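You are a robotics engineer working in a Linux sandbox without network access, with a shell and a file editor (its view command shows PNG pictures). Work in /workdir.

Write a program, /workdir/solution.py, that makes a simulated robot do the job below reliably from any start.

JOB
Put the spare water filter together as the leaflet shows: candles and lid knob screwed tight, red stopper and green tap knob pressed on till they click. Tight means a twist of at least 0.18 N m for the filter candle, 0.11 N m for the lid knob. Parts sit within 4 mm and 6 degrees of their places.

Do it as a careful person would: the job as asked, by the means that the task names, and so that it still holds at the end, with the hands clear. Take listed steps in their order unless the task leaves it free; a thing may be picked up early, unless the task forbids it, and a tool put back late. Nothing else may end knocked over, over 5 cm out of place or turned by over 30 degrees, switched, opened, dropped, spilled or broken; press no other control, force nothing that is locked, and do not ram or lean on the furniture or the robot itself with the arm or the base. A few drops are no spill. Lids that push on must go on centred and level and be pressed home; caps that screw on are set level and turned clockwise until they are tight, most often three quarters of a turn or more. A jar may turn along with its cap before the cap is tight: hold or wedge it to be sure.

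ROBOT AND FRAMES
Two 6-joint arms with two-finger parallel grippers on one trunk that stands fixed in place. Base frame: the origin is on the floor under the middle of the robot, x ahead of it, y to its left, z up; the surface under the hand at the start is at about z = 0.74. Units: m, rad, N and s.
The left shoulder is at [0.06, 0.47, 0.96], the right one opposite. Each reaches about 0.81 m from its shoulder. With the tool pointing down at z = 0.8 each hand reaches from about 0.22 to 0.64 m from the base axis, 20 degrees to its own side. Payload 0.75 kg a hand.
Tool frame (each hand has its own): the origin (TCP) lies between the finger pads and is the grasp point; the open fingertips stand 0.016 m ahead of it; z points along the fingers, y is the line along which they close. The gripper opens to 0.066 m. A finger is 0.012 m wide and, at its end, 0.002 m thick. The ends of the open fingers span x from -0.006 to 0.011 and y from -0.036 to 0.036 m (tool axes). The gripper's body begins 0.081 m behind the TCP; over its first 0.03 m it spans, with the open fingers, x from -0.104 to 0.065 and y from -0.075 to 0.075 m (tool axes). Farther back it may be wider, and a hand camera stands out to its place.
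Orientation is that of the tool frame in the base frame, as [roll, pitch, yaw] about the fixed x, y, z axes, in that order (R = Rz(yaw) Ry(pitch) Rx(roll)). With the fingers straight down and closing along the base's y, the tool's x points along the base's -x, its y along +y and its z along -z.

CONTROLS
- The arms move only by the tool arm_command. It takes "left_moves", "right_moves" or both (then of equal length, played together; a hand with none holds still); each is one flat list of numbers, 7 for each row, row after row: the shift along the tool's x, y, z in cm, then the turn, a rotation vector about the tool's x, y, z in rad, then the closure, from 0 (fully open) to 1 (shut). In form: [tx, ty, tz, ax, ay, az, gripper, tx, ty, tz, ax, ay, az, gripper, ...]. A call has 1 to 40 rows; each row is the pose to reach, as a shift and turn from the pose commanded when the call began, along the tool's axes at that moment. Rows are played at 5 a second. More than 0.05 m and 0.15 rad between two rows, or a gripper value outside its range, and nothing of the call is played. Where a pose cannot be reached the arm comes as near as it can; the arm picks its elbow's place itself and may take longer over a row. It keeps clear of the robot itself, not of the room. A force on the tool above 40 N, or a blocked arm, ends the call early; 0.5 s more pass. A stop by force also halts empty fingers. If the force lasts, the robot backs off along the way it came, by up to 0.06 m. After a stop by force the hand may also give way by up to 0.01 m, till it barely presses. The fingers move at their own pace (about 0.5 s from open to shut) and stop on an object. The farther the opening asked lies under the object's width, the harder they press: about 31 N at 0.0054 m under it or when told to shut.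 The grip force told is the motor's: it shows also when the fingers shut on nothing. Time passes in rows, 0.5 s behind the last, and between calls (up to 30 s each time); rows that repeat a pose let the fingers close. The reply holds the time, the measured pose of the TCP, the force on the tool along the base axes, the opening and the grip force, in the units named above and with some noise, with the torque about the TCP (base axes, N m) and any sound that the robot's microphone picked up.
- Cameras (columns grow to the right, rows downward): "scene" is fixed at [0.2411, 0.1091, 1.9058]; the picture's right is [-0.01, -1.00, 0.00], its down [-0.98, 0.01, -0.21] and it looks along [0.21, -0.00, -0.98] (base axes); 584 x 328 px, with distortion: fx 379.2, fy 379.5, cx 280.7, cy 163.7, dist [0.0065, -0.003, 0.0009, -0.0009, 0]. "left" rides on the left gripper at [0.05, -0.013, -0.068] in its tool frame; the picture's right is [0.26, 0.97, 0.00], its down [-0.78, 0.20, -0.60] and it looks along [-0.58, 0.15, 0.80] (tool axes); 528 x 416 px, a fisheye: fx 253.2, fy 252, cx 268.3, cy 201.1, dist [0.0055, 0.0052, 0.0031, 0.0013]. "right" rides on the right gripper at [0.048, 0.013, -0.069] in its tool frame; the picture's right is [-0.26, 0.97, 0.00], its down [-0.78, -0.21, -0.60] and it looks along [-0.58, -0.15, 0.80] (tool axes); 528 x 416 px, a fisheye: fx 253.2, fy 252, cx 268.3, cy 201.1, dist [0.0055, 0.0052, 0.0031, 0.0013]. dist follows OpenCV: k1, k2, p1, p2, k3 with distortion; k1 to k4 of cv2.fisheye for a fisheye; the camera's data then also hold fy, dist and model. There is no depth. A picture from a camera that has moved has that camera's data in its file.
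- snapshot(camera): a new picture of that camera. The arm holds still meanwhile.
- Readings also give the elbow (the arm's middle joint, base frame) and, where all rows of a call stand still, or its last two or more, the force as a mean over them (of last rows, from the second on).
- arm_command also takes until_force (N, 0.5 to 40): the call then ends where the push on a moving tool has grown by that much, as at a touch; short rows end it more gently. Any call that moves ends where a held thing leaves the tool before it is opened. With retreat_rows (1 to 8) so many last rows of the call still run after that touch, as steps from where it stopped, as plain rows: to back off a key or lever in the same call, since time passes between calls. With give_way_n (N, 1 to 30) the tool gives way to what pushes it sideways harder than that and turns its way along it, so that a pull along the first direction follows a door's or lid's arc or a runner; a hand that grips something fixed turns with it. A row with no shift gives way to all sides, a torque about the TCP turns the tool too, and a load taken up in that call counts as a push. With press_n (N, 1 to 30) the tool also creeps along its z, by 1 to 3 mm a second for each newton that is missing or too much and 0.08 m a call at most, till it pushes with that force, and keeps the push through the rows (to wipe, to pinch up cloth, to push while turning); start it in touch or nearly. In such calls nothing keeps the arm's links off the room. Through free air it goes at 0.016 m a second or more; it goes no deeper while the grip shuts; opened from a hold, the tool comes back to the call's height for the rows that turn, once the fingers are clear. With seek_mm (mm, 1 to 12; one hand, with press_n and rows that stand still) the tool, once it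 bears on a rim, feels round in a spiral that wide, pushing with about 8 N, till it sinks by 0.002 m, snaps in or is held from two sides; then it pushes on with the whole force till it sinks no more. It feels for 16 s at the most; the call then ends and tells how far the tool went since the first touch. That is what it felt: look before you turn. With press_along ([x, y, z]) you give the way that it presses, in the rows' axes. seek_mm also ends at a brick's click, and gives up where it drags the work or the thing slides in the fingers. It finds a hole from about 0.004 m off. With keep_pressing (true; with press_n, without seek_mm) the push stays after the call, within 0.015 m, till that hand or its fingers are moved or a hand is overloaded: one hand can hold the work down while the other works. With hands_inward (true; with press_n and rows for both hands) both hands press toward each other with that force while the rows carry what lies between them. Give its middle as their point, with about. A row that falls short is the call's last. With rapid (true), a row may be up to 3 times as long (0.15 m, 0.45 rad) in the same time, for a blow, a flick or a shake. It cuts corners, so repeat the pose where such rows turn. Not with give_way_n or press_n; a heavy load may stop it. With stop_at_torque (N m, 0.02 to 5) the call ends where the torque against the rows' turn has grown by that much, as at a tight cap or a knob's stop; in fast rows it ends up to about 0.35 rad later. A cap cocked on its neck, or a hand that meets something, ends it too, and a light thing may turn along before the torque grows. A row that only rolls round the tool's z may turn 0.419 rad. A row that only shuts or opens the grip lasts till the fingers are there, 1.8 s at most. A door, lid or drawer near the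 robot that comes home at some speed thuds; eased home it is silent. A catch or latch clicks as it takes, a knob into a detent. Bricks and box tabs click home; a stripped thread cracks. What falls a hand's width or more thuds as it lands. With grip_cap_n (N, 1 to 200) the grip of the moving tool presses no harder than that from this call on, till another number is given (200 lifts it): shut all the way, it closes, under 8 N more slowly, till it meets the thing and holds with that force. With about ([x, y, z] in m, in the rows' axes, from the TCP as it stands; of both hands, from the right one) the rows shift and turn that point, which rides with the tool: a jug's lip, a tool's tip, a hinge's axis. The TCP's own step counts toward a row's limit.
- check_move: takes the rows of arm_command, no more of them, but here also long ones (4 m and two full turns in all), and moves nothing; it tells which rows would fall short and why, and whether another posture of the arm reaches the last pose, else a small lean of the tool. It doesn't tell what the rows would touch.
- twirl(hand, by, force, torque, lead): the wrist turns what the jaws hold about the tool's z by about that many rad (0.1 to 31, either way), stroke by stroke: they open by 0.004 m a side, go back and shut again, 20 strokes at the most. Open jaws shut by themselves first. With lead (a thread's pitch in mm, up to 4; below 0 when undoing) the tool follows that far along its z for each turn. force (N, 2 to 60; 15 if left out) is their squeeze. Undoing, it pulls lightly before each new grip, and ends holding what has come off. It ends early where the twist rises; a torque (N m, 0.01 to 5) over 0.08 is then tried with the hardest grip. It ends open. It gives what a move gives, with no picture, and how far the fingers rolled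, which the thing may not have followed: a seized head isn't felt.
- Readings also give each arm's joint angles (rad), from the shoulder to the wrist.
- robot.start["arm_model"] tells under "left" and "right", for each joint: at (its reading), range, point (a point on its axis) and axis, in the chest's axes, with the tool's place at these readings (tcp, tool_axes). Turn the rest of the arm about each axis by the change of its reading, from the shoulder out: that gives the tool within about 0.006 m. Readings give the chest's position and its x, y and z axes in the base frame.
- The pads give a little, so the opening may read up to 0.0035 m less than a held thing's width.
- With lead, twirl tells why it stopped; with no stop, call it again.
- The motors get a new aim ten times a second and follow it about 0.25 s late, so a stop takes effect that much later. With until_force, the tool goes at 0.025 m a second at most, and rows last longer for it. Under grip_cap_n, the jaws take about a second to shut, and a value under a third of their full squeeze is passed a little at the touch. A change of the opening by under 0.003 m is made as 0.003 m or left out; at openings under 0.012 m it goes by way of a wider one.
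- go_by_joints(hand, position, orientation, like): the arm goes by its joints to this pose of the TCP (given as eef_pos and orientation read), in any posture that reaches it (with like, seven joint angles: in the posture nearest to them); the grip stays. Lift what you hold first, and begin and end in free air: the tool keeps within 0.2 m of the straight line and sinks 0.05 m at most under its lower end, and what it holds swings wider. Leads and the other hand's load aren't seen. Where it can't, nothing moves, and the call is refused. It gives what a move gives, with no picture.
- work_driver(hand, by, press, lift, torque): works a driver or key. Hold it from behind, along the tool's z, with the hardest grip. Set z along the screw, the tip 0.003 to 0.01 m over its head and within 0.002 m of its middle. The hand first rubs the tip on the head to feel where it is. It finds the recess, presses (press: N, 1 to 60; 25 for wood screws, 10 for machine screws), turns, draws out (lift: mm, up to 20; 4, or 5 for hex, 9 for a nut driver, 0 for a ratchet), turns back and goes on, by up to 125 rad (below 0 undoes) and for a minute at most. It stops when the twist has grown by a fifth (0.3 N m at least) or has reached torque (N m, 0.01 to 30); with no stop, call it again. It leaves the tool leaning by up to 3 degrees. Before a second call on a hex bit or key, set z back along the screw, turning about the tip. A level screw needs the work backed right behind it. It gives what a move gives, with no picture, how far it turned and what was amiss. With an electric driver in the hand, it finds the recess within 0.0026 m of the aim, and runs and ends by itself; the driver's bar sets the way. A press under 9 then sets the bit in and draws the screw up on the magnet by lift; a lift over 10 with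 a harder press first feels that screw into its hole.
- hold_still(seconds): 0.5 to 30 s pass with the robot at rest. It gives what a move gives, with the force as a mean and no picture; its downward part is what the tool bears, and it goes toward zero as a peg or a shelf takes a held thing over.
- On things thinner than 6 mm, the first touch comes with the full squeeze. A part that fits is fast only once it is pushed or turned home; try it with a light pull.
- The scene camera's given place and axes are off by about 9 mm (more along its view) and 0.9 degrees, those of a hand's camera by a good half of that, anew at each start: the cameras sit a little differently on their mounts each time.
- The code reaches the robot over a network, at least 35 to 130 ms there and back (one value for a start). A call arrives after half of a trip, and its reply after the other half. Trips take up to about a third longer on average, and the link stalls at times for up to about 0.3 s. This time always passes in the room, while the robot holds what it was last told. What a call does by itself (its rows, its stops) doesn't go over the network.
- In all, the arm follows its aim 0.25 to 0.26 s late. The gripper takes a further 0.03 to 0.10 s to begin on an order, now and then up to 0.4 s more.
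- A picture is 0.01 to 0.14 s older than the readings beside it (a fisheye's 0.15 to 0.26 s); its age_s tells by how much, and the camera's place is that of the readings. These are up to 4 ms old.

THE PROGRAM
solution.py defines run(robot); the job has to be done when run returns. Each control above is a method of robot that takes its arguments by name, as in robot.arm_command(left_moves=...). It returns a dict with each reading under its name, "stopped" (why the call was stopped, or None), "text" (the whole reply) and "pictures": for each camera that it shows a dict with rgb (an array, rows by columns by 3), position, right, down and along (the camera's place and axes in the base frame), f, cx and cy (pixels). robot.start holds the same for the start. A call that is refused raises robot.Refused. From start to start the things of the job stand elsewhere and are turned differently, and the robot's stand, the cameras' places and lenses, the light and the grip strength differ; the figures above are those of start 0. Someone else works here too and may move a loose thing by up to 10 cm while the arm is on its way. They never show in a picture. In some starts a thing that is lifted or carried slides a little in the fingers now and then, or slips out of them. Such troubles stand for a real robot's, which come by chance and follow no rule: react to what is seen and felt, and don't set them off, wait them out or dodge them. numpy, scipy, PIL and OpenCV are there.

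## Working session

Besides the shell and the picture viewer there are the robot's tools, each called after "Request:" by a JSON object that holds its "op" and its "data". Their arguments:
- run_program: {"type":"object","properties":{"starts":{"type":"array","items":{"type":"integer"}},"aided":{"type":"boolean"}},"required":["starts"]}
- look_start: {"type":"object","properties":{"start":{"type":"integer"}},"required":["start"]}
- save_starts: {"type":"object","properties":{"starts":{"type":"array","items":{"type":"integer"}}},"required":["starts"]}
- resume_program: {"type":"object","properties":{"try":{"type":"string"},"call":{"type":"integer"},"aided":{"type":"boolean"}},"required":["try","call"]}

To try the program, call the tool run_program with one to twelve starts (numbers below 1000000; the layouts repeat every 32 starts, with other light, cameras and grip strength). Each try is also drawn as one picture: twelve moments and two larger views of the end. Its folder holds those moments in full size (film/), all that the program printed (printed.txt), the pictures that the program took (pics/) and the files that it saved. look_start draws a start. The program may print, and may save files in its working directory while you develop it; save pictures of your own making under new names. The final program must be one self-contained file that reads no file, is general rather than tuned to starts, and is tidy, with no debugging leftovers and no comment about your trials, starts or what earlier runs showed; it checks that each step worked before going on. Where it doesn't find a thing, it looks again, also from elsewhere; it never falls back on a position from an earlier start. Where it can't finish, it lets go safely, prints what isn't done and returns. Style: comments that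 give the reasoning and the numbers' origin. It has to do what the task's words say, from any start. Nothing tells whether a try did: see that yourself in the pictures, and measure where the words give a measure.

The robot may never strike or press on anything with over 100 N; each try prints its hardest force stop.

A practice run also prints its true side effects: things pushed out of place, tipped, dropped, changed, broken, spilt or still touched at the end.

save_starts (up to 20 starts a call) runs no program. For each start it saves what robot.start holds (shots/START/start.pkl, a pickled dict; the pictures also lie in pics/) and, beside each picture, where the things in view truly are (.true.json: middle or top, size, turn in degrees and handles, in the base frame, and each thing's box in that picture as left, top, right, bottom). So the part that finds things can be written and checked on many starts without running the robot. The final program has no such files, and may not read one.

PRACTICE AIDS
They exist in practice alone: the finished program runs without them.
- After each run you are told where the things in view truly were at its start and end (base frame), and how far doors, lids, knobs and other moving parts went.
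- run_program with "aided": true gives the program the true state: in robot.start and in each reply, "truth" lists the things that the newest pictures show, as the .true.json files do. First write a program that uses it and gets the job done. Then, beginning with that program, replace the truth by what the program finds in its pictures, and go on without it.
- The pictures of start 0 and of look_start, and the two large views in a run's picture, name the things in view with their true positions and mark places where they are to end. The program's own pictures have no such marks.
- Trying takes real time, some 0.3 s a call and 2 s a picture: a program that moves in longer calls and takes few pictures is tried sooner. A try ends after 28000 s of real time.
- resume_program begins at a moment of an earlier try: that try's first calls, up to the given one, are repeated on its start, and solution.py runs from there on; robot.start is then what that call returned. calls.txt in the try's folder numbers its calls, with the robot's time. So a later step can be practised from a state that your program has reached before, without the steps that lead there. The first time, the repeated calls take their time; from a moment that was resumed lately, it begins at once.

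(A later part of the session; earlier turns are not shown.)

```bash
cd /workdir && sed -n 261,500p src/d_vision.py
```

```text
            thing.T = centre @ twist(x[slot[thing]]) @ inv(centre) @ T
        for arm in arms:
            values = x[slot[arm]]
            arm.offsets = values[:6].copy()
            arm.base = shift(*arm.shoulder) @ twist(values[6:12]) @ shift(*-arm.shoulder)
            arm.mount = GIVEN_MOUNT[arm.side] @ twist(values[12:])
        for view in views:
            centre = shift(*(view.arm.fk(view.q) @ view.arm.mount)[:3, 3])
            view.nudge = centre @ twist(x[slot[view]]) @ inv(centre)
            if arms:
                view.mask_fingers()
    return counts


def match(views, thing, world, span=0.0, step=MM):
    """Shift a thing over the table to where its colour best fills its outline and ends there. Returns that score, which
    is about 0.7 for a thing in plain sight and 0 for none, and notes on the thing how many outline points are in sight."""
    line = np.arange(-round(span / step), round(span / step) + 1) * step
    shifts = np.stack(np.meshgrid(line, line, [0]), -1).reshape(-1, 3)
    total, weight = np.zeros((2, len(shifts)))
    for view in views:
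        moves = shifts @ view.camera[:3, :3]
        for colour, points, outward in view.outline(thing, world):
            # Samples on both sides of the outline, out to a step or to 3 pixels.
            depth = np.array([-1, -0.5, 0.5, 1])[:, None, None] * max(step, 0.012 * norm(points[0]))
            pixels = view.project(points + depth * outward + moves[:, None, None])
            like, usable = sample(view.like(colour), pixels), sample(view.usable, pixels).min(1)
            inside, outside = like[:, :2].mean(1), like[:, 2:].mean(1)
            total += (usable * (inside - np.minimum(outside, inside + 0.3))).sum(1)
            weight += usable.sum(1)
    scores = total / (weight + 10 + 0.1 * weight.max())
    thing.T, thing.in_sight = shift(*shifts[scores.argmax()]) @ thing.T, weight[scores.argmax()]
    return scores.max()


def support(views, thing, world):
    """The share of a thing's visible outline that lies on edges: 0.6 to 1 in the right pose even in deep shade, and
    about 0.3 when 4 mm off."""
    in_sight, on_edge = sum((view.equations(view.outline(thing, world), 3)[2] for view in views), np.zeros(2))
    return on_edge / max(in_sight, 1)


SEEN = 0.18  # the least evidence that shows a thing to be there


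def evidence(views, thing, world):
    """How surely the views show a thing where it is believed to be: mostly by colour, but in shade by its edges too."""
    return match(views, thing, world) + 0.3 * (support(views, thing, world) - 0.5)


def on_its_head(view, thing):
    """Whether the hole in the foot of a standing thing shows at its top."""
    circles = np.array([circle(24) * share * thing.kind.bore + thing.kind.height * UP for share in (0.5, 1.8)])
    hole, beside = log_colour(sample(view.rgb, view.project(apply(view.seen_from(thing), circles)))).mean((1, 2))
    return beside - hole > 0.3


def find_turn(views, thing, world):
    """Turn a round thing till its keys lie on their colour. A white tap over a grey floor shows little by colour, so
    the present turn is tried too, and the turn is kept that puts most of the keys' outline on edges."""
    kind, scores, tries = thing.kind, [], []
    turns, thing.marks = thing.T @ spin("z", np.arange(0, 360, 6) * DEG), kind.keys
    for thing.T in turns:
        scores.append(match(views, thing, world, step=2.5 * MM) * thing.in_sight)
    summits = [k for k in np.argsort(scores)[::-1] if scores[k] >= max(scores[k - 1], scores[(k + 1) % len(scores)])]
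    for thing.T in turns[summits[:3] + [0]]:
        thing.marks = kind.marks + kind.keys
        adjust(views, {thing: ON_TABLE}, world, (8, 5, 3, 2))
        thing.marks = kind.keys
        in_sight, on_edge = sum(view.equations(view.outline(thing, world), 2)[2] for view in views)
        tries.append((on_edge + (match(views, thing, world) - 0.5) * in_sight, thing.T))
    thing.T, thing.marks = max(tries, key=lambda pair: pair[0])[1], kind.marks + kind.keys


# The ground within the arms' reach, at the table's height, in cells of 4 mm.
CELL = 4 * MM
CELLS = np.stack(np.meshgrid(np.arange(0.1, 0.95, CELL), np.arange(-0.8, 0.8, CELL), [TABLE], indexing="ij"), -1)[:, :, 0]


def footprint(points):
    """The cells under the hull of these points."""
    cells = np.round((points[:, :2] - CELLS[0, 0, :2]) / CELL)[:, ::-1].astype(np.int32)
    return cv2.fillConvexPoly(np.zeros(CELLS.shape[:2], np.uint8), cv2.convexHull(cells), 1)


def cell_of(place):
    index = np.round((place[..., :2] - CELLS[0, 0, :2]) / CELL).astype(int)
    return tuple(np.moveaxis(np.clip(index, 0, np.array(CELLS.shape[:2]) - 1), -1, 0))


def floors(things):
    """For each cell, the place where a small thing that is dropped there comes down."""
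    ground = CELLS.copy()
    for thing in things:
        if thing.kind.floor and not thing.lies:
            cells = footprint(apply(thing.T, thing.kind.solids[0].skin(15 * MM)))
            ground[..., 2] = np.maximum(ground[..., 2], cells * (thing.T[2, 3] + thing.kind.floor))
    return ground


def colour_map(views, colour, height, world=(), ground=CELLS):
    """For each cell, how much of the colour the views show at that height over the ground; near views count more."""
    total, weight = np.zeros((2,) + CELLS.shape[:2], np.float32)
    for view in views:
        points = apply(inv(view.camera), ground + height * UP)
        pixels = view.project(points)
        in_sight = np.where(ground[..., 2] > TABLE, sample(view.usable, pixels), sample(view.open_ground(world), pixels))
        w = in_sight * (0.25 / norm(points)) ** 2
        total += w * sample(view.like(colour), pixels)
        weight += w
    return total / (weight + 0.1)


def table_top(views):
    """For each cell, how far it lies inside the table's edge: that of the hull of the largest stretch of wood."""
    wood = cv2.morphologyEx((colour_map(views, "wood", 0) > 0.5).astype(np.uint8), cv2.MORPH_OPEN, np.ones((3, 3)))
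    outlines = cv2.findContours(wood, cv2.RETR_EXTERNAL, cv2.CHAIN_APPROX_SIMPLE)[0]
    if not outlines:
        raise Trouble("the table is not to be seen")
    top = cv2.fillConvexPoly(0 * wood, cv2.convexHull(max(outlines, key=cv2.contourArea)), 1)
    return CELL * cv2.distanceTransform(np.pad(top, 1), cv2.DIST_L2, 5)[1:-1, 1:-1]


def blobs(values, radius):
    """A map that is high where a patch about that wide stands out from its surroundings."""
    size = radius / CELL
    return cv2.GaussianBlur(values, (0, 0), size / 2) - 0.7 * cv2.GaussianBlur(values, (0, 0), 2 * size)


def peaks(values, apart, count):
    """The cells with the highest values, at least `apart` from each other."""
    values, found = values.copy(), []
    while len(found) < count and values.max() > 0.03:
        found.append(np.unravel_index(values.argmax(), values.shape))
        values[norm(CELLS - CELLS[found[-1]]) < apart] = 0
    return found


def nearest(views, place, count=8):
    """The views that have a place in sight from closest by."""
    def distance(view):
        point = apply(inv(view.camera), place)
        return norm(point) * (3 - 2 * sample(view.usable, view.project(point[None]))[0])
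    return sorted(views, key=distance)[:count]


def search(views, kind, world, allowed, fit=True, fallen=False):
    """The likeliest places on the allowed cells for a thing of this kind, as (score, thing), the best first. One that
    has fallen may also lie on its side, or on top of another."""
    found, standing = [], [other for other in world if other.arm is None]
    ground = floors(standing) if fallen and not kind.big else CELLS
    for rest in kind.rests[:1 + fallen]:
        middle = apply(rest, kind.middle * UP)
        height, radius = (kind.height, 6 * MM) if kind is HOLDER else (middle[2], min(kind.radius, 0.1))
        colours = colour_map(views, Thing(kind, rest).shown[0].colour, height, world, ground)
        values = blobs(colours, radius) * allowed * (gaps(ground + max(height, 8 * MM) * UP, standing) > MM)
        yaws = np.arange(0, 360, 15 if fallen else 30) * DEG if rest[2, 2] < 0.9 else [0]
        if kind is LEAFLET:
            yaws = np.arange(-130, -49, 10) * DEG
        if kind is HOLDER:
            values, turned = holes_in_line(values)
        for cell in peaks(values, 1.5 * radius, 5):
            if kind is HOLDER:
                yaws = turned[cell] + np.array([0, np.pi])
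            close = nearest(views, ground[cell])
            tries = [Thing(kind, shift(*ground[cell]) @ spin("z", yaw) @ shift(*-middle[:2]) @ rest) for yaw in yaws]
            scores = [match(close, thing, world, radius, radius / 5) for thing in tries]
            for k in np.argsort(scores)[::-1][:3]:
                if fit:
                    adjust(close, {tries[k]: ON_TABLE}, world, (12, 12, 6, 3) if kind.big else (5, 4, 3))
                    scores[k] = evidence(close, tries[k], world)
                # What would cut into a known thing is likely just an edge or the shadow of that thing.
                cuts = fit and gaps(apply(tries[k].T, kind.skin), standing).min() < (-8 if fallen else -1.4) * MM
                found.append((scores[k] / (1 + cuts), tries[k]))
    return sorted(found, key=lambda pair: -pair[0])


def holes_in_line(values):
    """From a map of dark spots: for each cell, how well it is the middle one of the holder's three, and along what."""
    values = np.maximum(values, 0)
    wide = cv2.dilate(values, np.ones((3, 3)))
    yaws = np.arange(0, 180, 3) * DEG
    steps = np.round(np.c_[np.cos(yaws), np.sin(yaws)] * HOLDER_HOLES[2][0, 3] / CELL).astype(int)
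    fits = np.array([np.cbrt(values * np.roll(wide, step, (0, 1)) * np.roll(wide, -step, (0, 1))) for step in steps])
    return fits.max(0), yaws[fits.argmax(0)]


def share_out(views, kinds, world, allowed, fit=True):
    """Find one thing for each entry of `kinds` and add it to the world. Where kinds look alike, the places are dealt
    out among them so that they fit best as a whole. Returns the kinds that were not found."""
    found = [pair for kind in dict.fromkeys(kinds) for pair in search(views, kind, world, allowed, fit)]
    places = {}  # under a place's best candidate, the best of each kind there
    for score, thing in sorted(found, key=lambda pair: -pair[0]):
        if score > (SEEN if fit else 0.15) and not any(overlap(thing, other) for other in world):
            first = next((other for other in places if overlap(thing, other)), thing)
            places.setdefault(first, {}).setdefault(thing.kind, (score, thing))
    offers = [[place.get(kind, (0, None)) for place in places.values()] for kind in kinds]
    missing = list(kinds)
    for row, column in zip(*linear_sum_assignment([[score for score, _ in row] for row in offers], maximize=True)):
        if offers[row][column][1]:
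            world.append(offers[row][column][1])
            missing.remove(kinds[row])
    return missing


def overlap(thing, other):
    """Whether two things that look alike are so close that they can only be one and the same."""
    alike = any({thing.kind, other.kind} <= group for group in ({SEAL, LID_KNOB}, {CANDLE, CARTRIDGE}, {COLLAR, LID, CHAMBER}))
    return alike and other.arm is None and norm(thing.middle - other.middle) < thing.kind.radius + 5 * MM


def first_sight(views, arms):
    """Calibrate the arms and find all things in the survey's views. Returns the things, the kinds that are missing,
    and the table's map."""
    world, missing = [], []
    # The three big blue parts are plain to see even through uncalibrated arms, so they come first.
    table = table_top(views)
    for kinds in ([COLLAR, LID], [CHAMBER]):
        missing += share_out(views, kinds, world, table > 10 * MM, fit=False)
        adjust(views, dict.fromkeys(world, ON_TABLE), world, (30, 30, 20, 20, 12, 8, 5, 3), arms)
    table = table_top(views)
    missing += share_out(views, [CROCK, LEAFLET], world, table > 10 * MM)
    for crock in [thing for thing in world if thing.kind is CROCK]:
        find_turn(nearest(views, crock.middle), crock, world)
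    for kinds in ([CANDLE, CANDLE, CARTRIDGE, TAP_KNOB, STOPPER], [SEAL, SEAL, LID_KNOB], [HOLDER]):
        missing += share_out(views, kinds, world, table > 10 * MM)
    adjust(views, {thing: ON_TABLE for thing in world if thing.kind is not LEAFLET}, world, (4, 3, 2), arms)
    return world, missing, table
```

```bash
cd /workdir && cat src/e_plan.py
```

```text
# ----------------------------------------------------------------------------
# Planning: grasps, resting places, routes and the building site
# ----------------------------------------------------------------------------

# The gripper's body in the tool frame (rail, motor, camera, wrist), and the middle line of the forearm.
BODY = np.vstack([Block((-28, -75, -105), (28, 75, -78)).skin(12 * MM),
                  Block((-118, -25, -135), (-28, 25, -92)).skin(15 * MM),
                  Block((44, -36, -97), (66, 36, -68)).skin(12 * MM), cylinder(40, -220, -135).skin(18 * MM)])
BODY_CORNERS = BODY[ConvexHull(BODY).vertices]
FOREARM_LINE, FOREARM_RADIUS = np.linspace(0.1, FOREARM, 6)[:, None] * UP, 0.04
# The plate on which the arms stand, with the margin that the robot keeps from it, ends here, toward the table and upward.
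PLATE_FRONT, PLATE_TOP = 0.187, 0.847
FAR = 0.07  # beyond this a gap is simply wide
TIP_ROOM = 1 * MM  # kept between the fingertips and the table
PARK = np.array([-0.1, -0.55, 1.9, 0, 1.75, 0])
TURNS = spin("z", np.arange(0, 360, 15) * DEG)
LEANS = np.r_[0, np.outer([5, 10, 20, 30, 35, 40, 45, 50, 60, 75, 90], [1, -1]).ravel()] * DEG
STACK = Kind("filter", [cylinder(81, 0, 245)])  # the room that the finished filter takes
HOP = 3.0  # the cost of setting a thing down and taking it anew, in units of Arm.strain


class Hold:
    """How a kind of thing is held, in mm: the point `pad` (tool x, z) goes to this radius and height on the thing,
    which is `width` thick there, and the fingers open by `play` more. The hand may lean about the line of closing;
    when seating, by `lean` degrees at most. That line is level, or slants by `slant` degrees at most. The hand comes
    from the thing's top end, or from its foot if `end` is 180."""

    def __init__(self, radius, height, width, pad, lean=0, play=22, slant=8, end=0):
        self.width, self.lean, self.slant = width * MM, lean * DEG, slant * DEG
        self.opening = min(self.width + play * MM, FULL_OPENING)
        self.release = min(self.width + 10 * MM, FULL_OPENING)
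        # The full squeeze comes 5.4 mm under the width, and the pads give by 3.5 mm; under 12 mm the jaws simply shut.
        self.squeeze = self.width - 10 * MM if width > 22 else 0
        sides = shift(y=np.unique([-radius, radius]) * MM, z=height * MM) @ spin("x", end * DEG)
        points = (TURNS[:, None] @ sides).reshape(-1, 4, 4)
        # Tool poses in the thing's frame, by lean and by direction.
        self.grasps = points @ (spin("y", np.pi - LEANS) @ shift(-pad[0] * MM, 0, -pad[1] * MM))[:, None]


# Parts that are screwed lie on the tool's axis (pad x = 0) and are held without lean, so that the wrist can turn them;
# the candle by the fingertips, so that the fingers turn clear of the chamber's rim. A seal stays round if held by its wall.
HOLDS = {CROCK: Hold(75, 108, 6, (3, 4), 45), TAP_KNOB: Hold(0, 11, 23, (3, 8), 20),
         CARTRIDGE: Hold(0, 62, 44, (3, 5), 20), COLLAR: Hold(73.5, 14, 14.5, (3, 9), 30),
         CHAMBER: Hold(74, 84, 4, (3, 4), 30), STOPPER: Hold(0, 32, 14, (3, 10), 20), SEAL: Hold(14, 8, 9, (4.3, 14.5), 20, 14),
         CANDLE: Hold(0, 66, 34.5, (0, 11)), LID: Hold(0, 28, 22.5, (3, 11), 30), LID_KNOB: Hold(0, 11, 31, (0, 10))}
# Shallow holds with little play, which only serve to bring a thing out of a tight or far spot, or off its head.
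PINCHES = {TAP_KNOB: [Hold(0, height, 23, (4, 14), play=12, end=end) for height, end in ((14, 0), (6, 180))],
           LID_KNOB: [Hold(0, 15, 31, (4, 14), play=12)], SEAL: [Hold(0, 6, 33, (4, 13), play=15)],
           CARTRIDGE: [Hold(0, height, 44, (4, 12), play=12, slant=slant, end=end)
                       for height, slant, end in ((66, 8, 0), (60, 46, 0), (16, 46, 180))],
           STOPPER: [Hold(0, height, 14, (4, 13), play=10, slant=31, end=end) for height in (21, 28, 36) for end in (0, 180)],
           CANDLE: [Hold(0, height, 35, (4, 12), play=12, slant=46, end=end) for height in (14, 40, 66) for end in (0, 180)]}


def finger_points(opening):
    """Points along the fingers' edges. Touches on the table put the tips 3 mm beyond where the camera sees them end."""
    corners = finger_corners(opening, 3)
    corners[:, 0, :, 2] += 3 * MM
    return corners.reshape(-1, 3)


def hand_points(opening):
    return np.vstack([finger_points(opening), BODY])


def lean_of(T):
    return np.arccos(np.clip(-T[..., 2, 2], -1, 1))


def off_table(T, opening):
    """Tool poses, raised as far as it takes to keep the fingertips off the table."""
    lowest = apply(T, finger_points(opening).reshape(2, -1, 3)[:, :28].reshape(-1, 3))[..., 2].min(-1)
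    return shift(z=np.maximum(TABLE + TIP_ROOM - lowest, 0)) @ T


def gaps(points, things):
    """How far each point is from the things and from the robot's plate."""
    flat = points.reshape(-1, 3)
    gap = np.minimum(np.maximum(flat[:, 0] - PLATE_FRONT, flat[:, 2] - PLATE_TOP), FAR)
    for thing in things:
        offset = flat - thing.middle
        near = np.flatnonzero(np.einsum("ni,ni->n", offset, offset) < (thing.kind.reach + FAR) ** 2)
        if len(near):
            gap[near] = np.minimum(gap[near], thing.distance(flat[near]))
    return gap.reshape(points.shape[:-1])


def arm_gaps(arm, q, riding, things):
    """For each posture the gaps of the points that ride with the tool, and of the forearm; then the lowest height."""
    chain = arm.chain(q + arm.offsets)
    points, forearm = apply(arm.base @ chain[-1], riding), apply(arm.base @ chain[2], FOREARM_LINE)
    to_trunk = np.maximum(norm((points - arm.shoulder)[..., :2]) - 0.1, points[..., 2] - arm.shoulder[2] - 0.05)
    return (np.c_[np.minimum(gaps(points, things), to_trunk), gaps(forearm, things) - FOREARM_RADIUS],
            points[..., 2].min(1) - TABLE)


def reach_cost(arm, T, hold):
    """How good tool poses are for an arm. It must also reach 3 cm higher, keep its body off the table and not lean so
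    far that the camera looks over the work; and it had best point straight down."""
    cost = np.full(T.shape[:-2], np.inf)
    ok = (abs(T[..., 2, 1]) < np.sin(hold.slant)) & (T[..., 2, 0] > -0.75)
    ok[ok] = apply(T[ok], BODY_CORNERS)[..., 2].min(-1) > TABLE + 0.008
    T = T[ok]
    cost[ok] = (np.maximum(arm.strain(arm.ik(T)), arm.strain(arm.ik(shift(z=0.03) @ T)))
                + (lean_of(T) / (30 * DEG)) ** 2)
    return cost


def pose_cost(arm, T, hold, opening, things, slack=0.0):
    """reach_cost, plus a cost for all that comes within 1 cm of the hand, there or on the last 3 cm down. The
    gripper's body is known less exactly than the fingers, so it counts as 5 mm larger."""
    cost = reach_cost(arm, T, hold)
    for height in (0, 0.03):
        ok = np.isfinite(cost)
        if ok.any():
            gap, _ = arm_gaps(arm, arm.ik(shift(z=height) @ T[ok]), hand_points(opening), things)
            gap[:, -len(BODY) - len(FOREARM_LINE):] -= 5 * MM
            cost[ok] += np.where(gap.min(1) > 0.5 * MM - slack, 0.15 * (np.maximum(1 - gap / 0.01, 0) ** 3).sum(1), np.inf)
    return cost


def room_beside(taken):
    return CELL * cv2.distanceTransform((taken == 0).astype(np.uint8), cv2.DIST_L2, 5)


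class Seat:
    """Where a thing belongs: a pose in its carrier's frame (or the base frame). If keyed, its turn matters too."""

    def __init__(self, carrier, offset, keyed=False):
        self.carrier, self.offset, self.keyed = carrier, offset, keyed

    @property
    def T(self):
        return self.offset if self.carrier is None else self.carrier.T @ self.offset


class Move:
    """One pick and place: the cheapest of a hold's grasps (or of those given), and the seat or resting place that it leads to."""

    def __init__(self, thing, arm, hold, costs, target, grasps=None):
        self.thing, self.arm, self.hold, self.target, self.cost = thing, arm, hold, target, costs.min()
        self.grasp = (hold.grasps if grasps is None else grasps)[np.unravel_index(costs.argmin(), costs.shape)]

    @property
    def tool(self):
        return off_table(self.thing.T @ self.grasp, self.hold.opening)

    @property
    def pinched(self):
        """The thing's pose in the tool frame once the pads, closing now, have brought what they hold to their middle."""
        held = inv(self.arm.tool) @ self.thing.T
        return shift(y=-apply(held, self.grasp[:3, 3])[1]) @ held


def cheapest(moves):
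    return min((move for move in moves if np.isfinite(move.cost)), key=lambda move: move.cost, default=None)


class Planner:
    def __init__(self, arms):
        self.arms, self.world, self.table = arms, [], None

    def standing(self, *without):
        return [thing for thing in self.world if thing.arm is None and thing not in without]

    def things(self, kind):
        return [thing for thing in self.world if thing.kind is kind]

    def costs_at(self, arm, thing, hold, T, opening, without=None):
        """pose_cost of each grasp on the thing, were it to lie at T. The table must not keep the pads off the thing."""
        tools = off_table(T @ hold.grasps, opening)
        raised = (tools - T @ hold.grasps)[..., 2, 3]
        cost = pose_cost(arm, tools, hold, opening, self.standing(thing, without) + [Thing(thing.kind, T)])
        return np.where(raised < max(5.5 * MM, hold.width / 5 + MM), cost + (raised / (5 * MM)) ** 2, np.inf)

    def resting_places(self, thing):
        """Seats where a thing can be set down: free spots on the table, and the holder's free holes if it has a stud.
        Spots where it has rested before are left out, so that no plan goes round in a circle."""
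        kind, seats = thing.kind, []
        free = room_beside(sum(footprint(apply(other.T, other.kind.skin)) for other in self.standing(thing)))
        for spot in thing.rested:
            free[norm((CELLS - spot)[..., :2]) < 0.03] = 0
        for rest in kind.rests if thing.lies else kind.rests[:1]:
            rest, upright = shift(*-apply(rest, kind.middle)[:2]) @ rest, rest[2, 2] > 0.9
            room = np.minimum(free, self.table + (0.01 if upright else -0.01)) - (kind.radius if upright else kind.reach)
            # 3 cm of room lets the fingers in from any side; the big parts are taken by their tops and need less.
            roomy = (room > (0.012 if kind.big else 0.03)) & (CELLS[..., 0] < 0.62)
            grid = (slice(None, None, 5 if upright else 9),) * 2
            seats += [Seat(None, shift(*cell) @ turn @ rest) for cell in CELLS[grid][roomy[grid]]
                      for turn in TURNS[::24 if upright else 3]]
        for holder in self.things(HOLDER) if kind.stud else []:
            holes = [Seat(holder, hole @ shift(z=-kind.stud)) for hole in HOLDER_HOLES]
            seats += [hole for hole in holes if gaps(hole.T[:3, 3] + np.array([[0, 0, 0.03]]),
                                                     self.standing(thing, holder)).min() > 0.025]
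        return seats

    def next_move(self, thing, seat=None, takers=(), keep_clear=None):
        """The first move on the cheapest way of a thing to its seat.

        One grasp does not always serve: a thing may have to change hands, or be stood up, so it may rest on the way.
        Without a seat, it is to end where one of the takers can take it and the map keep_clear allows it."""
        hold = HOLDS[thing.kind]
        pick = {arm: self.costs_at(arm, thing, hold, thing.T, hold.opening) for arm in self.arms}
        finish = {arm: np.full(hold.grasps.shape[:2], np.inf) for arm in self.arms}
        if seat:
            fit = abs(LEANS) <= hold.lean + 1e-6
            for arm in self.arms:
                finish[arm][fit] = self.costs_at(arm, thing, hold, seat.T, hold.release)[fit]
            if not np.isfinite(list(finish.values())).any():
                return self.make_room(thing, seat.T, [hold])
        moves = [Move(thing, arm, hold, pick[arm] + (finish[arm] if seat and seat.keyed else finish[arm].min(1)[:, None]), seat)
                 for arm in self.arms]
        if min(move.cost for move in moves) > HOP + 1:
            moves += self.detours(thing, pick, finish, takers, keep_clear)
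        return (cheapest(moves) or self.way_out(thing, norm(CELLS - thing.middle) - 0.06)
                or self.make_room(thing, thing.T, [hold] + PINCHES.get(thing.kind, [])))

    def detours(self, thing, pick, finish, takers, keep_clear):
        """Moves for next_move that lead by way of a resting place. A thing is round, so all that a grasp carries from
        one place to the next is its lean, and the cost from each place on comes out of a few rounds of minima."""
        hold, places = HOLDS[thing.kind], self.resting_places(thing)
        if not places or not np.isfinite(list(pick.values())).any():
            return []
        poses = np.array([place.T for place in places])
        tools = poses[:, None, None] @ hold.grasps[:, ::1 if poses[:, 2, 2].min() < 0.9 else 3]
        detour = norm(poses[:, :2, 3] - thing.middle[:2])[:, None]
        cost = {arm: reach_cost(arm, tools, hold).min(2) + detour for arm in self.arms}
        stay = np.full(len(places), np.inf)
        if takers:
            allowed = keep_clear[cell_of(apply(poses, thing.kind.middle))] > thing.kind.reach + 0.015
            stay[allowed] = np.min([cost[arm][allowed].min(1) for arm in takers], 0)
        checked = np.zeros(len(places), bool)
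        while True:
            onward = stay
            for _ in range(3):
                carried = {arm: np.minimum(finish[arm].min(1), HOP + (cost[arm] + onward[:, None]).min(0)) for arm in cost}
                onward = np.min([stay] + [(cost[arm] + carried[arm]).min(1) for arm in cost], 0)
            totals = [HOP + (pick[arm].min(1) + cost[arm]).min(1) + onward for arm in cost]
            side, k = np.unravel_index(np.argmin(totals), np.shape(totals))
            if checked[k] or not np.isfinite(totals[side][k]):
                arm = self.arms[side]
                return [Move(thing, arm, hold, HOP + pick[arm] + cost[arm][k][:, None] + onward[k], places[k])]
            # So far that place was judged by reach alone; now its neighbours count too.
            checked[k] = True
            for arm in cost:
                cost[arm][k] = self.costs_at(arm, thing, hold, poses[k], hold.opening).min(1) + detour[k]
            if np.isfinite(stay[k]):
                stay[k] = min(cost[arm][k].min() for arm in takers)

    def way_out(self, thing, keep_clear):
        """A move, by any hold, to an open place where the thing is easy to take and the map keep_clear allows it."""
        proper = HOLDS[thing.kind]
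        places = [place for place in self.resting_places(thing)
                  if not place.carrier and keep_clear[cell_of(apply(place.T, thing.kind.middle))] > thing.kind.reach + 0.015]
        if not places:
            return None
        poses = np.array([place.T for place in places])
        tools = poses[:, None, None] @ proper.grasps[np.isin(abs(LEANS), (0, 90 * DEG)), ::3]
        crowding = np.maximum(1 - gaps(poses[:, :3, 3] + 0.02 * UP, self.standing(thing)) / FAR, 0)
        moves = []
        for arm in self.arms:
            ease = reach_cost(arm, tools, proper).min((1, 2)) + 3 * norm(poses[:, :3, 3] - thing.middle) + crowding
            for hold in [proper] + PINCHES.get(thing.kind, []):
                pick = self.costs_at(arm, thing, hold, thing.T, hold.opening) + (hold is not proper)
                if np.isfinite(pick).any():
                    rough = ease + (pick.min(1) + reach_cost(arm, poses[:, None, None] @ hold.grasps[:, ::3], hold).min(2)).min(1)
                    for k in np.argsort(rough)[:8]:
                        put = self.costs_at(arm, thing, hold, poses[k], hold.opening).min(1)
                        moves.append(Move(thing, arm, hold, pick + put[:, None] + ease[k], places[k]))
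        return cheapest(moves)

    def make_room(self, thing, T, holds):
        """A move that takes away what keeps the hands from a thing at T; if no single thing does, the nearest one."""
        spot = apply(T, thing.kind.middle)
        loose = [other for other in self.standing(thing) if other.kind in HOLDS and other.kind is not CROCK and not other.fitted]
        loose.sort(key=lambda other: norm(other.middle - spot) - other.kind.reach)
        for other in loose[:4]:
            best = cheapest(Move(Thing(thing.kind, T), arm, hold, self.costs_at(arm, thing, hold, T, hold.opening, other), None)
                            for arm in self.arms for hold in holds)
            move = best and self.way_out(other, room_beside(footprint(apply(best.tool, hand_points(best.hold.opening)))))
            if move:
                return move
        move = loose and norm(loose[0].middle - spot) < 0.15 and self.way_out(loose[0], norm(CELLS - spot) - 0.08)
        if not move:
            raise Trouble(f"no way was found to take the {thing.name} where it has to go")
        return move

    def seating_turn(self, arm, seat):
        """The seat, turned about its axis as suits the arm and its present hold best, or None if no turn does. The hold
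        is a few millimetres off the planned one, so the margins of the plan may be used up here."""
        thing = arm.held
        turns = np.eye(4)[None] if seat.keyed else spin("z", np.arange(0, 360, 5) * DEG)
        tools = seat.T @ turns @ inv(thing.T)
        cost = pose_cost(arm, tools, thing.hold, thing.hold.release, self.standing(), 4 * MM)
        if not np.isfinite(cost.min()):
            return None
        if thing.kind in (CANDLE, LID_KNOB) and seat.carrier and seat.carrier.fitted:
            cost += 0.3 * arm.sign * np.nan_to_num(arm.ik(tools)[:, 5])  # room for a long first stroke of screwing
        return Seat(seat.carrier, seat.offset @ turns[cost.argmin()], seat.keyed)

    def place_aside(self, arm):
        """The nearest resting place that suits the present hold on a thing."""
        thing, places = arm.held, self.resting_places(arm.held)
        poses = np.array([place.T for place in places]).reshape(-1, 1, 4, 4)
        cost = reach_cost(arm, poses @ TURNS @ inv(thing.T), thing.hold).min(1) + 3 * norm(poses[:, 0, :3, 3] - arm.tool[:3, 3])
        for k in np.argsort(cost)[:20]:
            if self.seating_turn(arm, places[k]):
                return places[k]
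        raise Trouble(f"there is no place to put the {thing.name} down")

    def column(self, arm, T):
        """Postures from T upward in steps of 2.5 cm; where reach runs out, the hand leans away from the shoulder."""
        outward = np.arctan2(*(T[:2, 3] - arm.shoulder[:2])[::-1])
        leans = shift(*T[:3, 3]) @ spin("z", outward) @ spin("y", -np.arange(0, 50, 2.5) * DEG) @ spin("z", -outward)
        q = arm.ik(shift(z=np.arange(0, 0.23, 0.025))[:, None] @ leans @ shift(*-T[:3, 3]) @ T)
        strain = arm.strain(q) + 0.1 * np.arange(len(leans))
        postures = [q[0, 0]]
        for level, costs in zip(q[1:], strain[1:]):
            if not np.isfinite(costs.min()) or abs(level[costs.argmin()] - postures[-1]).max() > 0.6:
                break
            postures.append(level[costs.argmin()])
        return np.array(postures)

    def veering(self, arm, column, riding):
        """A column that steps sideways, 6 mm a level, till it keeps 15 mm from things; it ends where it is blocked."""
        things, aside = self.standing(), np.zeros(3)
        postures, least = [column[0]], min(arm_gaps(arm, column[:1], riding, things)[0].min(), 2 * MM) - 1.5 * MM
        for level in column[1:]:
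            options = aside + np.vstack([np.zeros(3), 6 * MM * circle(8)])
            q = arm.ik(shift(*options.T) @ arm.fk(level))
            reached = np.isfinite(arm.strain(q))
            if not reached.any():
                break
            options, q = options[reached], q[reached]
            gap = arm_gaps(arm, q, riding, things)[0].min(1)
            k = np.argmax(np.minimum(gap, 0.015) - 0.2 * norm(options))
            if gap[k] < least:
                break
            aside = options[k]
            postures.append(q[k])
        return np.array(postures)

    def route(self, arm, goal):
        """A way to the tool pose goal as three lines of postures: up, across and down."""
        things, riding = self.standing(), hand_points(arm.width)
        if arm.held:
            skin = arm.held.kind.skin
            riding = np.vstack([riding, apply(arm.held.T, skin[::len(skin) // 400 + 1])])

        def across(a, b):
            """The cost of a straight line of postures. It keeps 2 cm from things, as the arm trails and sags by about
            1 cm, and if long stays 11 cm over the table, above all that somebody may have moved unseen."""
            length = norm(np.diff(apply(arm.fk(np.linspace(a, b, 9)), BODY[::40]), axis=0)).max(1).sum()
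            gap, height = arm_gaps(arm, np.linspace(a, b, int(length / 0.012) + 2), riding, things)
            need = min(0.02, 0.002 + length / 4)
            if min(gap.min(), height.min()) < need / 3:
                return np.inf
            return length + 50 * max(need - gap.min(), 0) + 10 * max(min(0.11, length / 2) - height.min(), 0)

        up, down = (self.veering(arm, self.column(arm, T), riding) for T in (arm.tool, goal))
        best = (np.inf, 0, 0, [])
        for i, j in sorted(np.ndindex(len(up), len(down)), key=sum):
            if 0.025 * (i + j) + norm(arm.fk(up[i])[:3, 3] - arm.fk(down[j])[:3, 3]) < best[0] - 0.05:
                best = min(best, (0.025 * (i + j) + across(up[i], down[j]), i, j, []))
        if best[0] > 1.2:
            # No good straight line: try by way of a posture that is drawn in and high.
            for share, (shoulder, elbow, pitch) in ((s, p) for s in (0.5, 0, 1) for p in ((-0.5, 1.6, 1.6), (-0.7, 1.4, 1.7))):
                via = up[-1] + share * (down[-1] - up[-1])
                via[1:5] = shoulder, elbow, 0, pitch
                cost = 0.025 * (len(up) + len(down)) + across(up[-1], via) + across(via, down[-1])
                if cost < best[0]:
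                    best = (cost, len(up) - 1, len(down) - 1, [via])
        cost, i, j, via = best
        if not np.isfinite(cost):
            raise Mishap(f"the {arm.side} arm has no free way")
        return up[1:i + 1], np.array(via + [down[j]]), down[:j][::-1]

    def viewpoint(self, place, distance, arms, unlike):
        """An arm and a tool pose from which a place shows ahead of the fingers, from another side than `unlike` views."""
        leans = np.concatenate([np.eye(4)[None]] + [TURNS[::2] @ spin("y", a * DEG) for a in (15, 30, 45)])
        axes = (leans[:, None] @ spin("y", np.pi) @ TURNS[::2]).reshape(-1, 4, 4)
        tools = np.concatenate([shift(*place) @ axes @ shift(-0.02, 0, -distance - more) for more in (0, 0.06)])
        options = []
        for arm in arms:
            q, eyes = arm.ik(tools), (tools @ arm.mount)[:, :3, 3]
            cost = (arm.strain(q) + (angle_between(eyes - place, UP) / (30 * DEG)) ** 2 + 8 * norm(eyes - place)
                    + 0.1 * abs(q - arm.q).sum(1) + 0.5 * (abs(arm.q - PARK).max() < 0.1))
            for view in unlike:
                cost += 4 * np.exp(-(angle_between(eyes - place, view.camera[:3, 3] - place) / (20 * DEG)) ** 2)
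            for k in np.argsort(np.nan_to_num(cost, nan=np.inf))[:40]:
                if np.isfinite(cost[k]):
                    gap, height = arm_gaps(arm, q[k][None], hand_points(FULL_OPENING), self.standing())
                    hidden = any(solid.hides(apply(inv(thing.T), place[None]), apply(inv(thing.T), eyes[k]))[0]
                                 for thing in self.standing() if thing.distance(place[None])[0] > 2 * MM
                                 for solid in thing.kind.solids)
                    if min(gap.min(), height[0] - 0.02) > 0.02:
                        options.append((cost[k] + 5 * hidden, arm, tools[k]))
        return min(options, key=lambda option: option[0], default=(0, None, None))[1:]

    def in_the_way(self, crock, site):
        """The things that must move before the crock is drawn to the site, each with the arms that are to take it
        later and a map of where it may go: those on the crock's way, and those the finished filter would put out of reach."""
        room, stack = self.swept(crock, site), [Thing(STACK, shift(*site))]
        found = []
        for thing in self.standing(crock):
            if thing.kind in HOLDS and not thing.fitted:
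                hold = HOLDS[thing.kind]
                # The lid knob needs the right arm, which alone can point down over the site.
                takers = self.arms if thing.kind in (TAP_KNOB, CARTRIDGE, COLLAR, LID) else self.arms[1:]
                tools = off_table(thing.T @ hold.grasps, hold.opening)
                early = thing.kind in (TAP_KNOB, CARTRIDGE, COLLAR, CHAMBER)
                now = min(pose_cost(arm, tools, hold, hold.opening, []).min() for arm in self.arms)
                later = min(pose_cost(arm, tools, hold, hold.opening, [] if early else stack).min() for arm in takers)
                if room[footprint(apply(thing.T, thing.kind.skin)) > 0].min(initial=1) < 0.012 or later > now + 2:
                    aside = np.minimum(room, norm(CELLS - site) - 0.17)
                    found.append((thing, takers, aside * ((CELLS[..., 1] < site[1]) | (len(takers) > 1))))
        return sorted(found, key=lambda entry: entry[0].middle[1])  # from the right, which frees the middle for handing over

    def swept(self, crock, site):
        """For each cell, its distance from the ground over which the crock and its tap slide to the site."""
        taken = 0
        for solids in (crock.kind.solids[:1], TAP):
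            skin = apply(crock.T, np.vstack([solid.skin(20 * MM) for solid in solids]))
            taken = taken | footprint(np.vstack([skin, skin + site - crock.T[:3, 3] * [1, 1, 0] - TABLE * UP]))
        return room_beside(taken)

    def choose_site(self, crock):
        """Where to build. A hand that points down reaches 0.55 m at the height of the lid knob, and the sockets lie 3 cm
        off the middle, so the site should be within 0.49 m of the right shoulder, and then as near the left as can be."""
        peg = apply(crock.T, PEG[:3, 3]) - crock.T[:3, 3]
        right, left = (norm((CELLS - SHOULDER[side])[..., :2]) for side in ("right", "left"))
        cost = (np.maximum(right - 0.47, 0) / 0.025) ** 2 + (np.maximum(left - 0.57, 0) / 0.05) ** 2
        cost[(self.table < CROCK.radius + 5 * MM) | (CELLS[..., 0] < PLATE_FRONT + max(0.11, 0.045 - peg[0]))] = np.inf
        prints = {thing: footprint(apply(thing.T, thing.kind.skin)) > 0 for thing in self.standing(crock)}
        options = []
        for k in np.argsort(cost[::2, ::2], None)[:150]:
            site, total = CELLS[::2, ::2].reshape(-1, 3)[k], cost[::2, ::2].flat[k]
            room = self.swept(crock, site)
            for thing, cells in prints.items():
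                gap = room[cells].min(initial=1)
                if thing.kind in HOLDS:
                    total += (gap < 0.012) * (3 if thing.kind.big else 1)
                else:
                    total += np.inf if gap < 0.008 else max(0.035 - gap, 0) / 0.01
            options.append((total, k))
        total, k = min(options)
        if not np.isfinite(total):
            raise Trouble("there is no room to build within the arms' reach")
        return CELLS[::2, ::2].reshape(-1, 3)[k]

    def drag_leg(self, crock, site):
        """The grasp (as a move) and the shift that bring the crock farthest toward the site. The grasp is on the
        leading side of the rim, so that the crock trails straight behind it."""
        way, hold = (site - crock.T[:3, 3]) * [1, 1, 0], HOLDS[CROCK]
        leading = hold.grasps[abs(LEANS) <= hold.lean + 1e-6]
        leading = leading[(abs(leading[..., 1, 1]) > 0.999) & (leading[..., 1, 3] > 0)]  # those on the +y side
        headings = np.arctan2(way[1], way[0]) - np.pi / 2 + np.array([0, 8, -8]) * DEG
        tools = (shift(*crock.T[:3, 3]) @ spin("z", headings)[:, None] @ leading).reshape(-1, 4, 4)
        shares, options = np.linspace(0, 1, 11), []
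        others = [thing for thing in self.standing() if thing.root is not crock]
        for arm in self.arms:
            cost = np.array([pose_cost(arm, shift(*way * share) @ tools, hold, hold.opening, others) for share in shares])
            cost += np.repeat([0, 0.5, 0.5], len(leading))
            worst = np.maximum.accumulate(cost) + 40 * norm(way) * (1 - shares[:, None]) + HOP * (shares[:, None] < 1)
            leg = way * shares[1 + worst[1:].min(1).argmin()]
            options.append((Move(crock, arm, hold, worst[1:].min(0), None, inv(crock.T) @ tools), leg))
        move, leg = min(options, key=lambda option: option[0].cost)
        if not np.isfinite(move.cost):
            raise Trouble("no arm can draw the crock nearer")
        return move, leg
```

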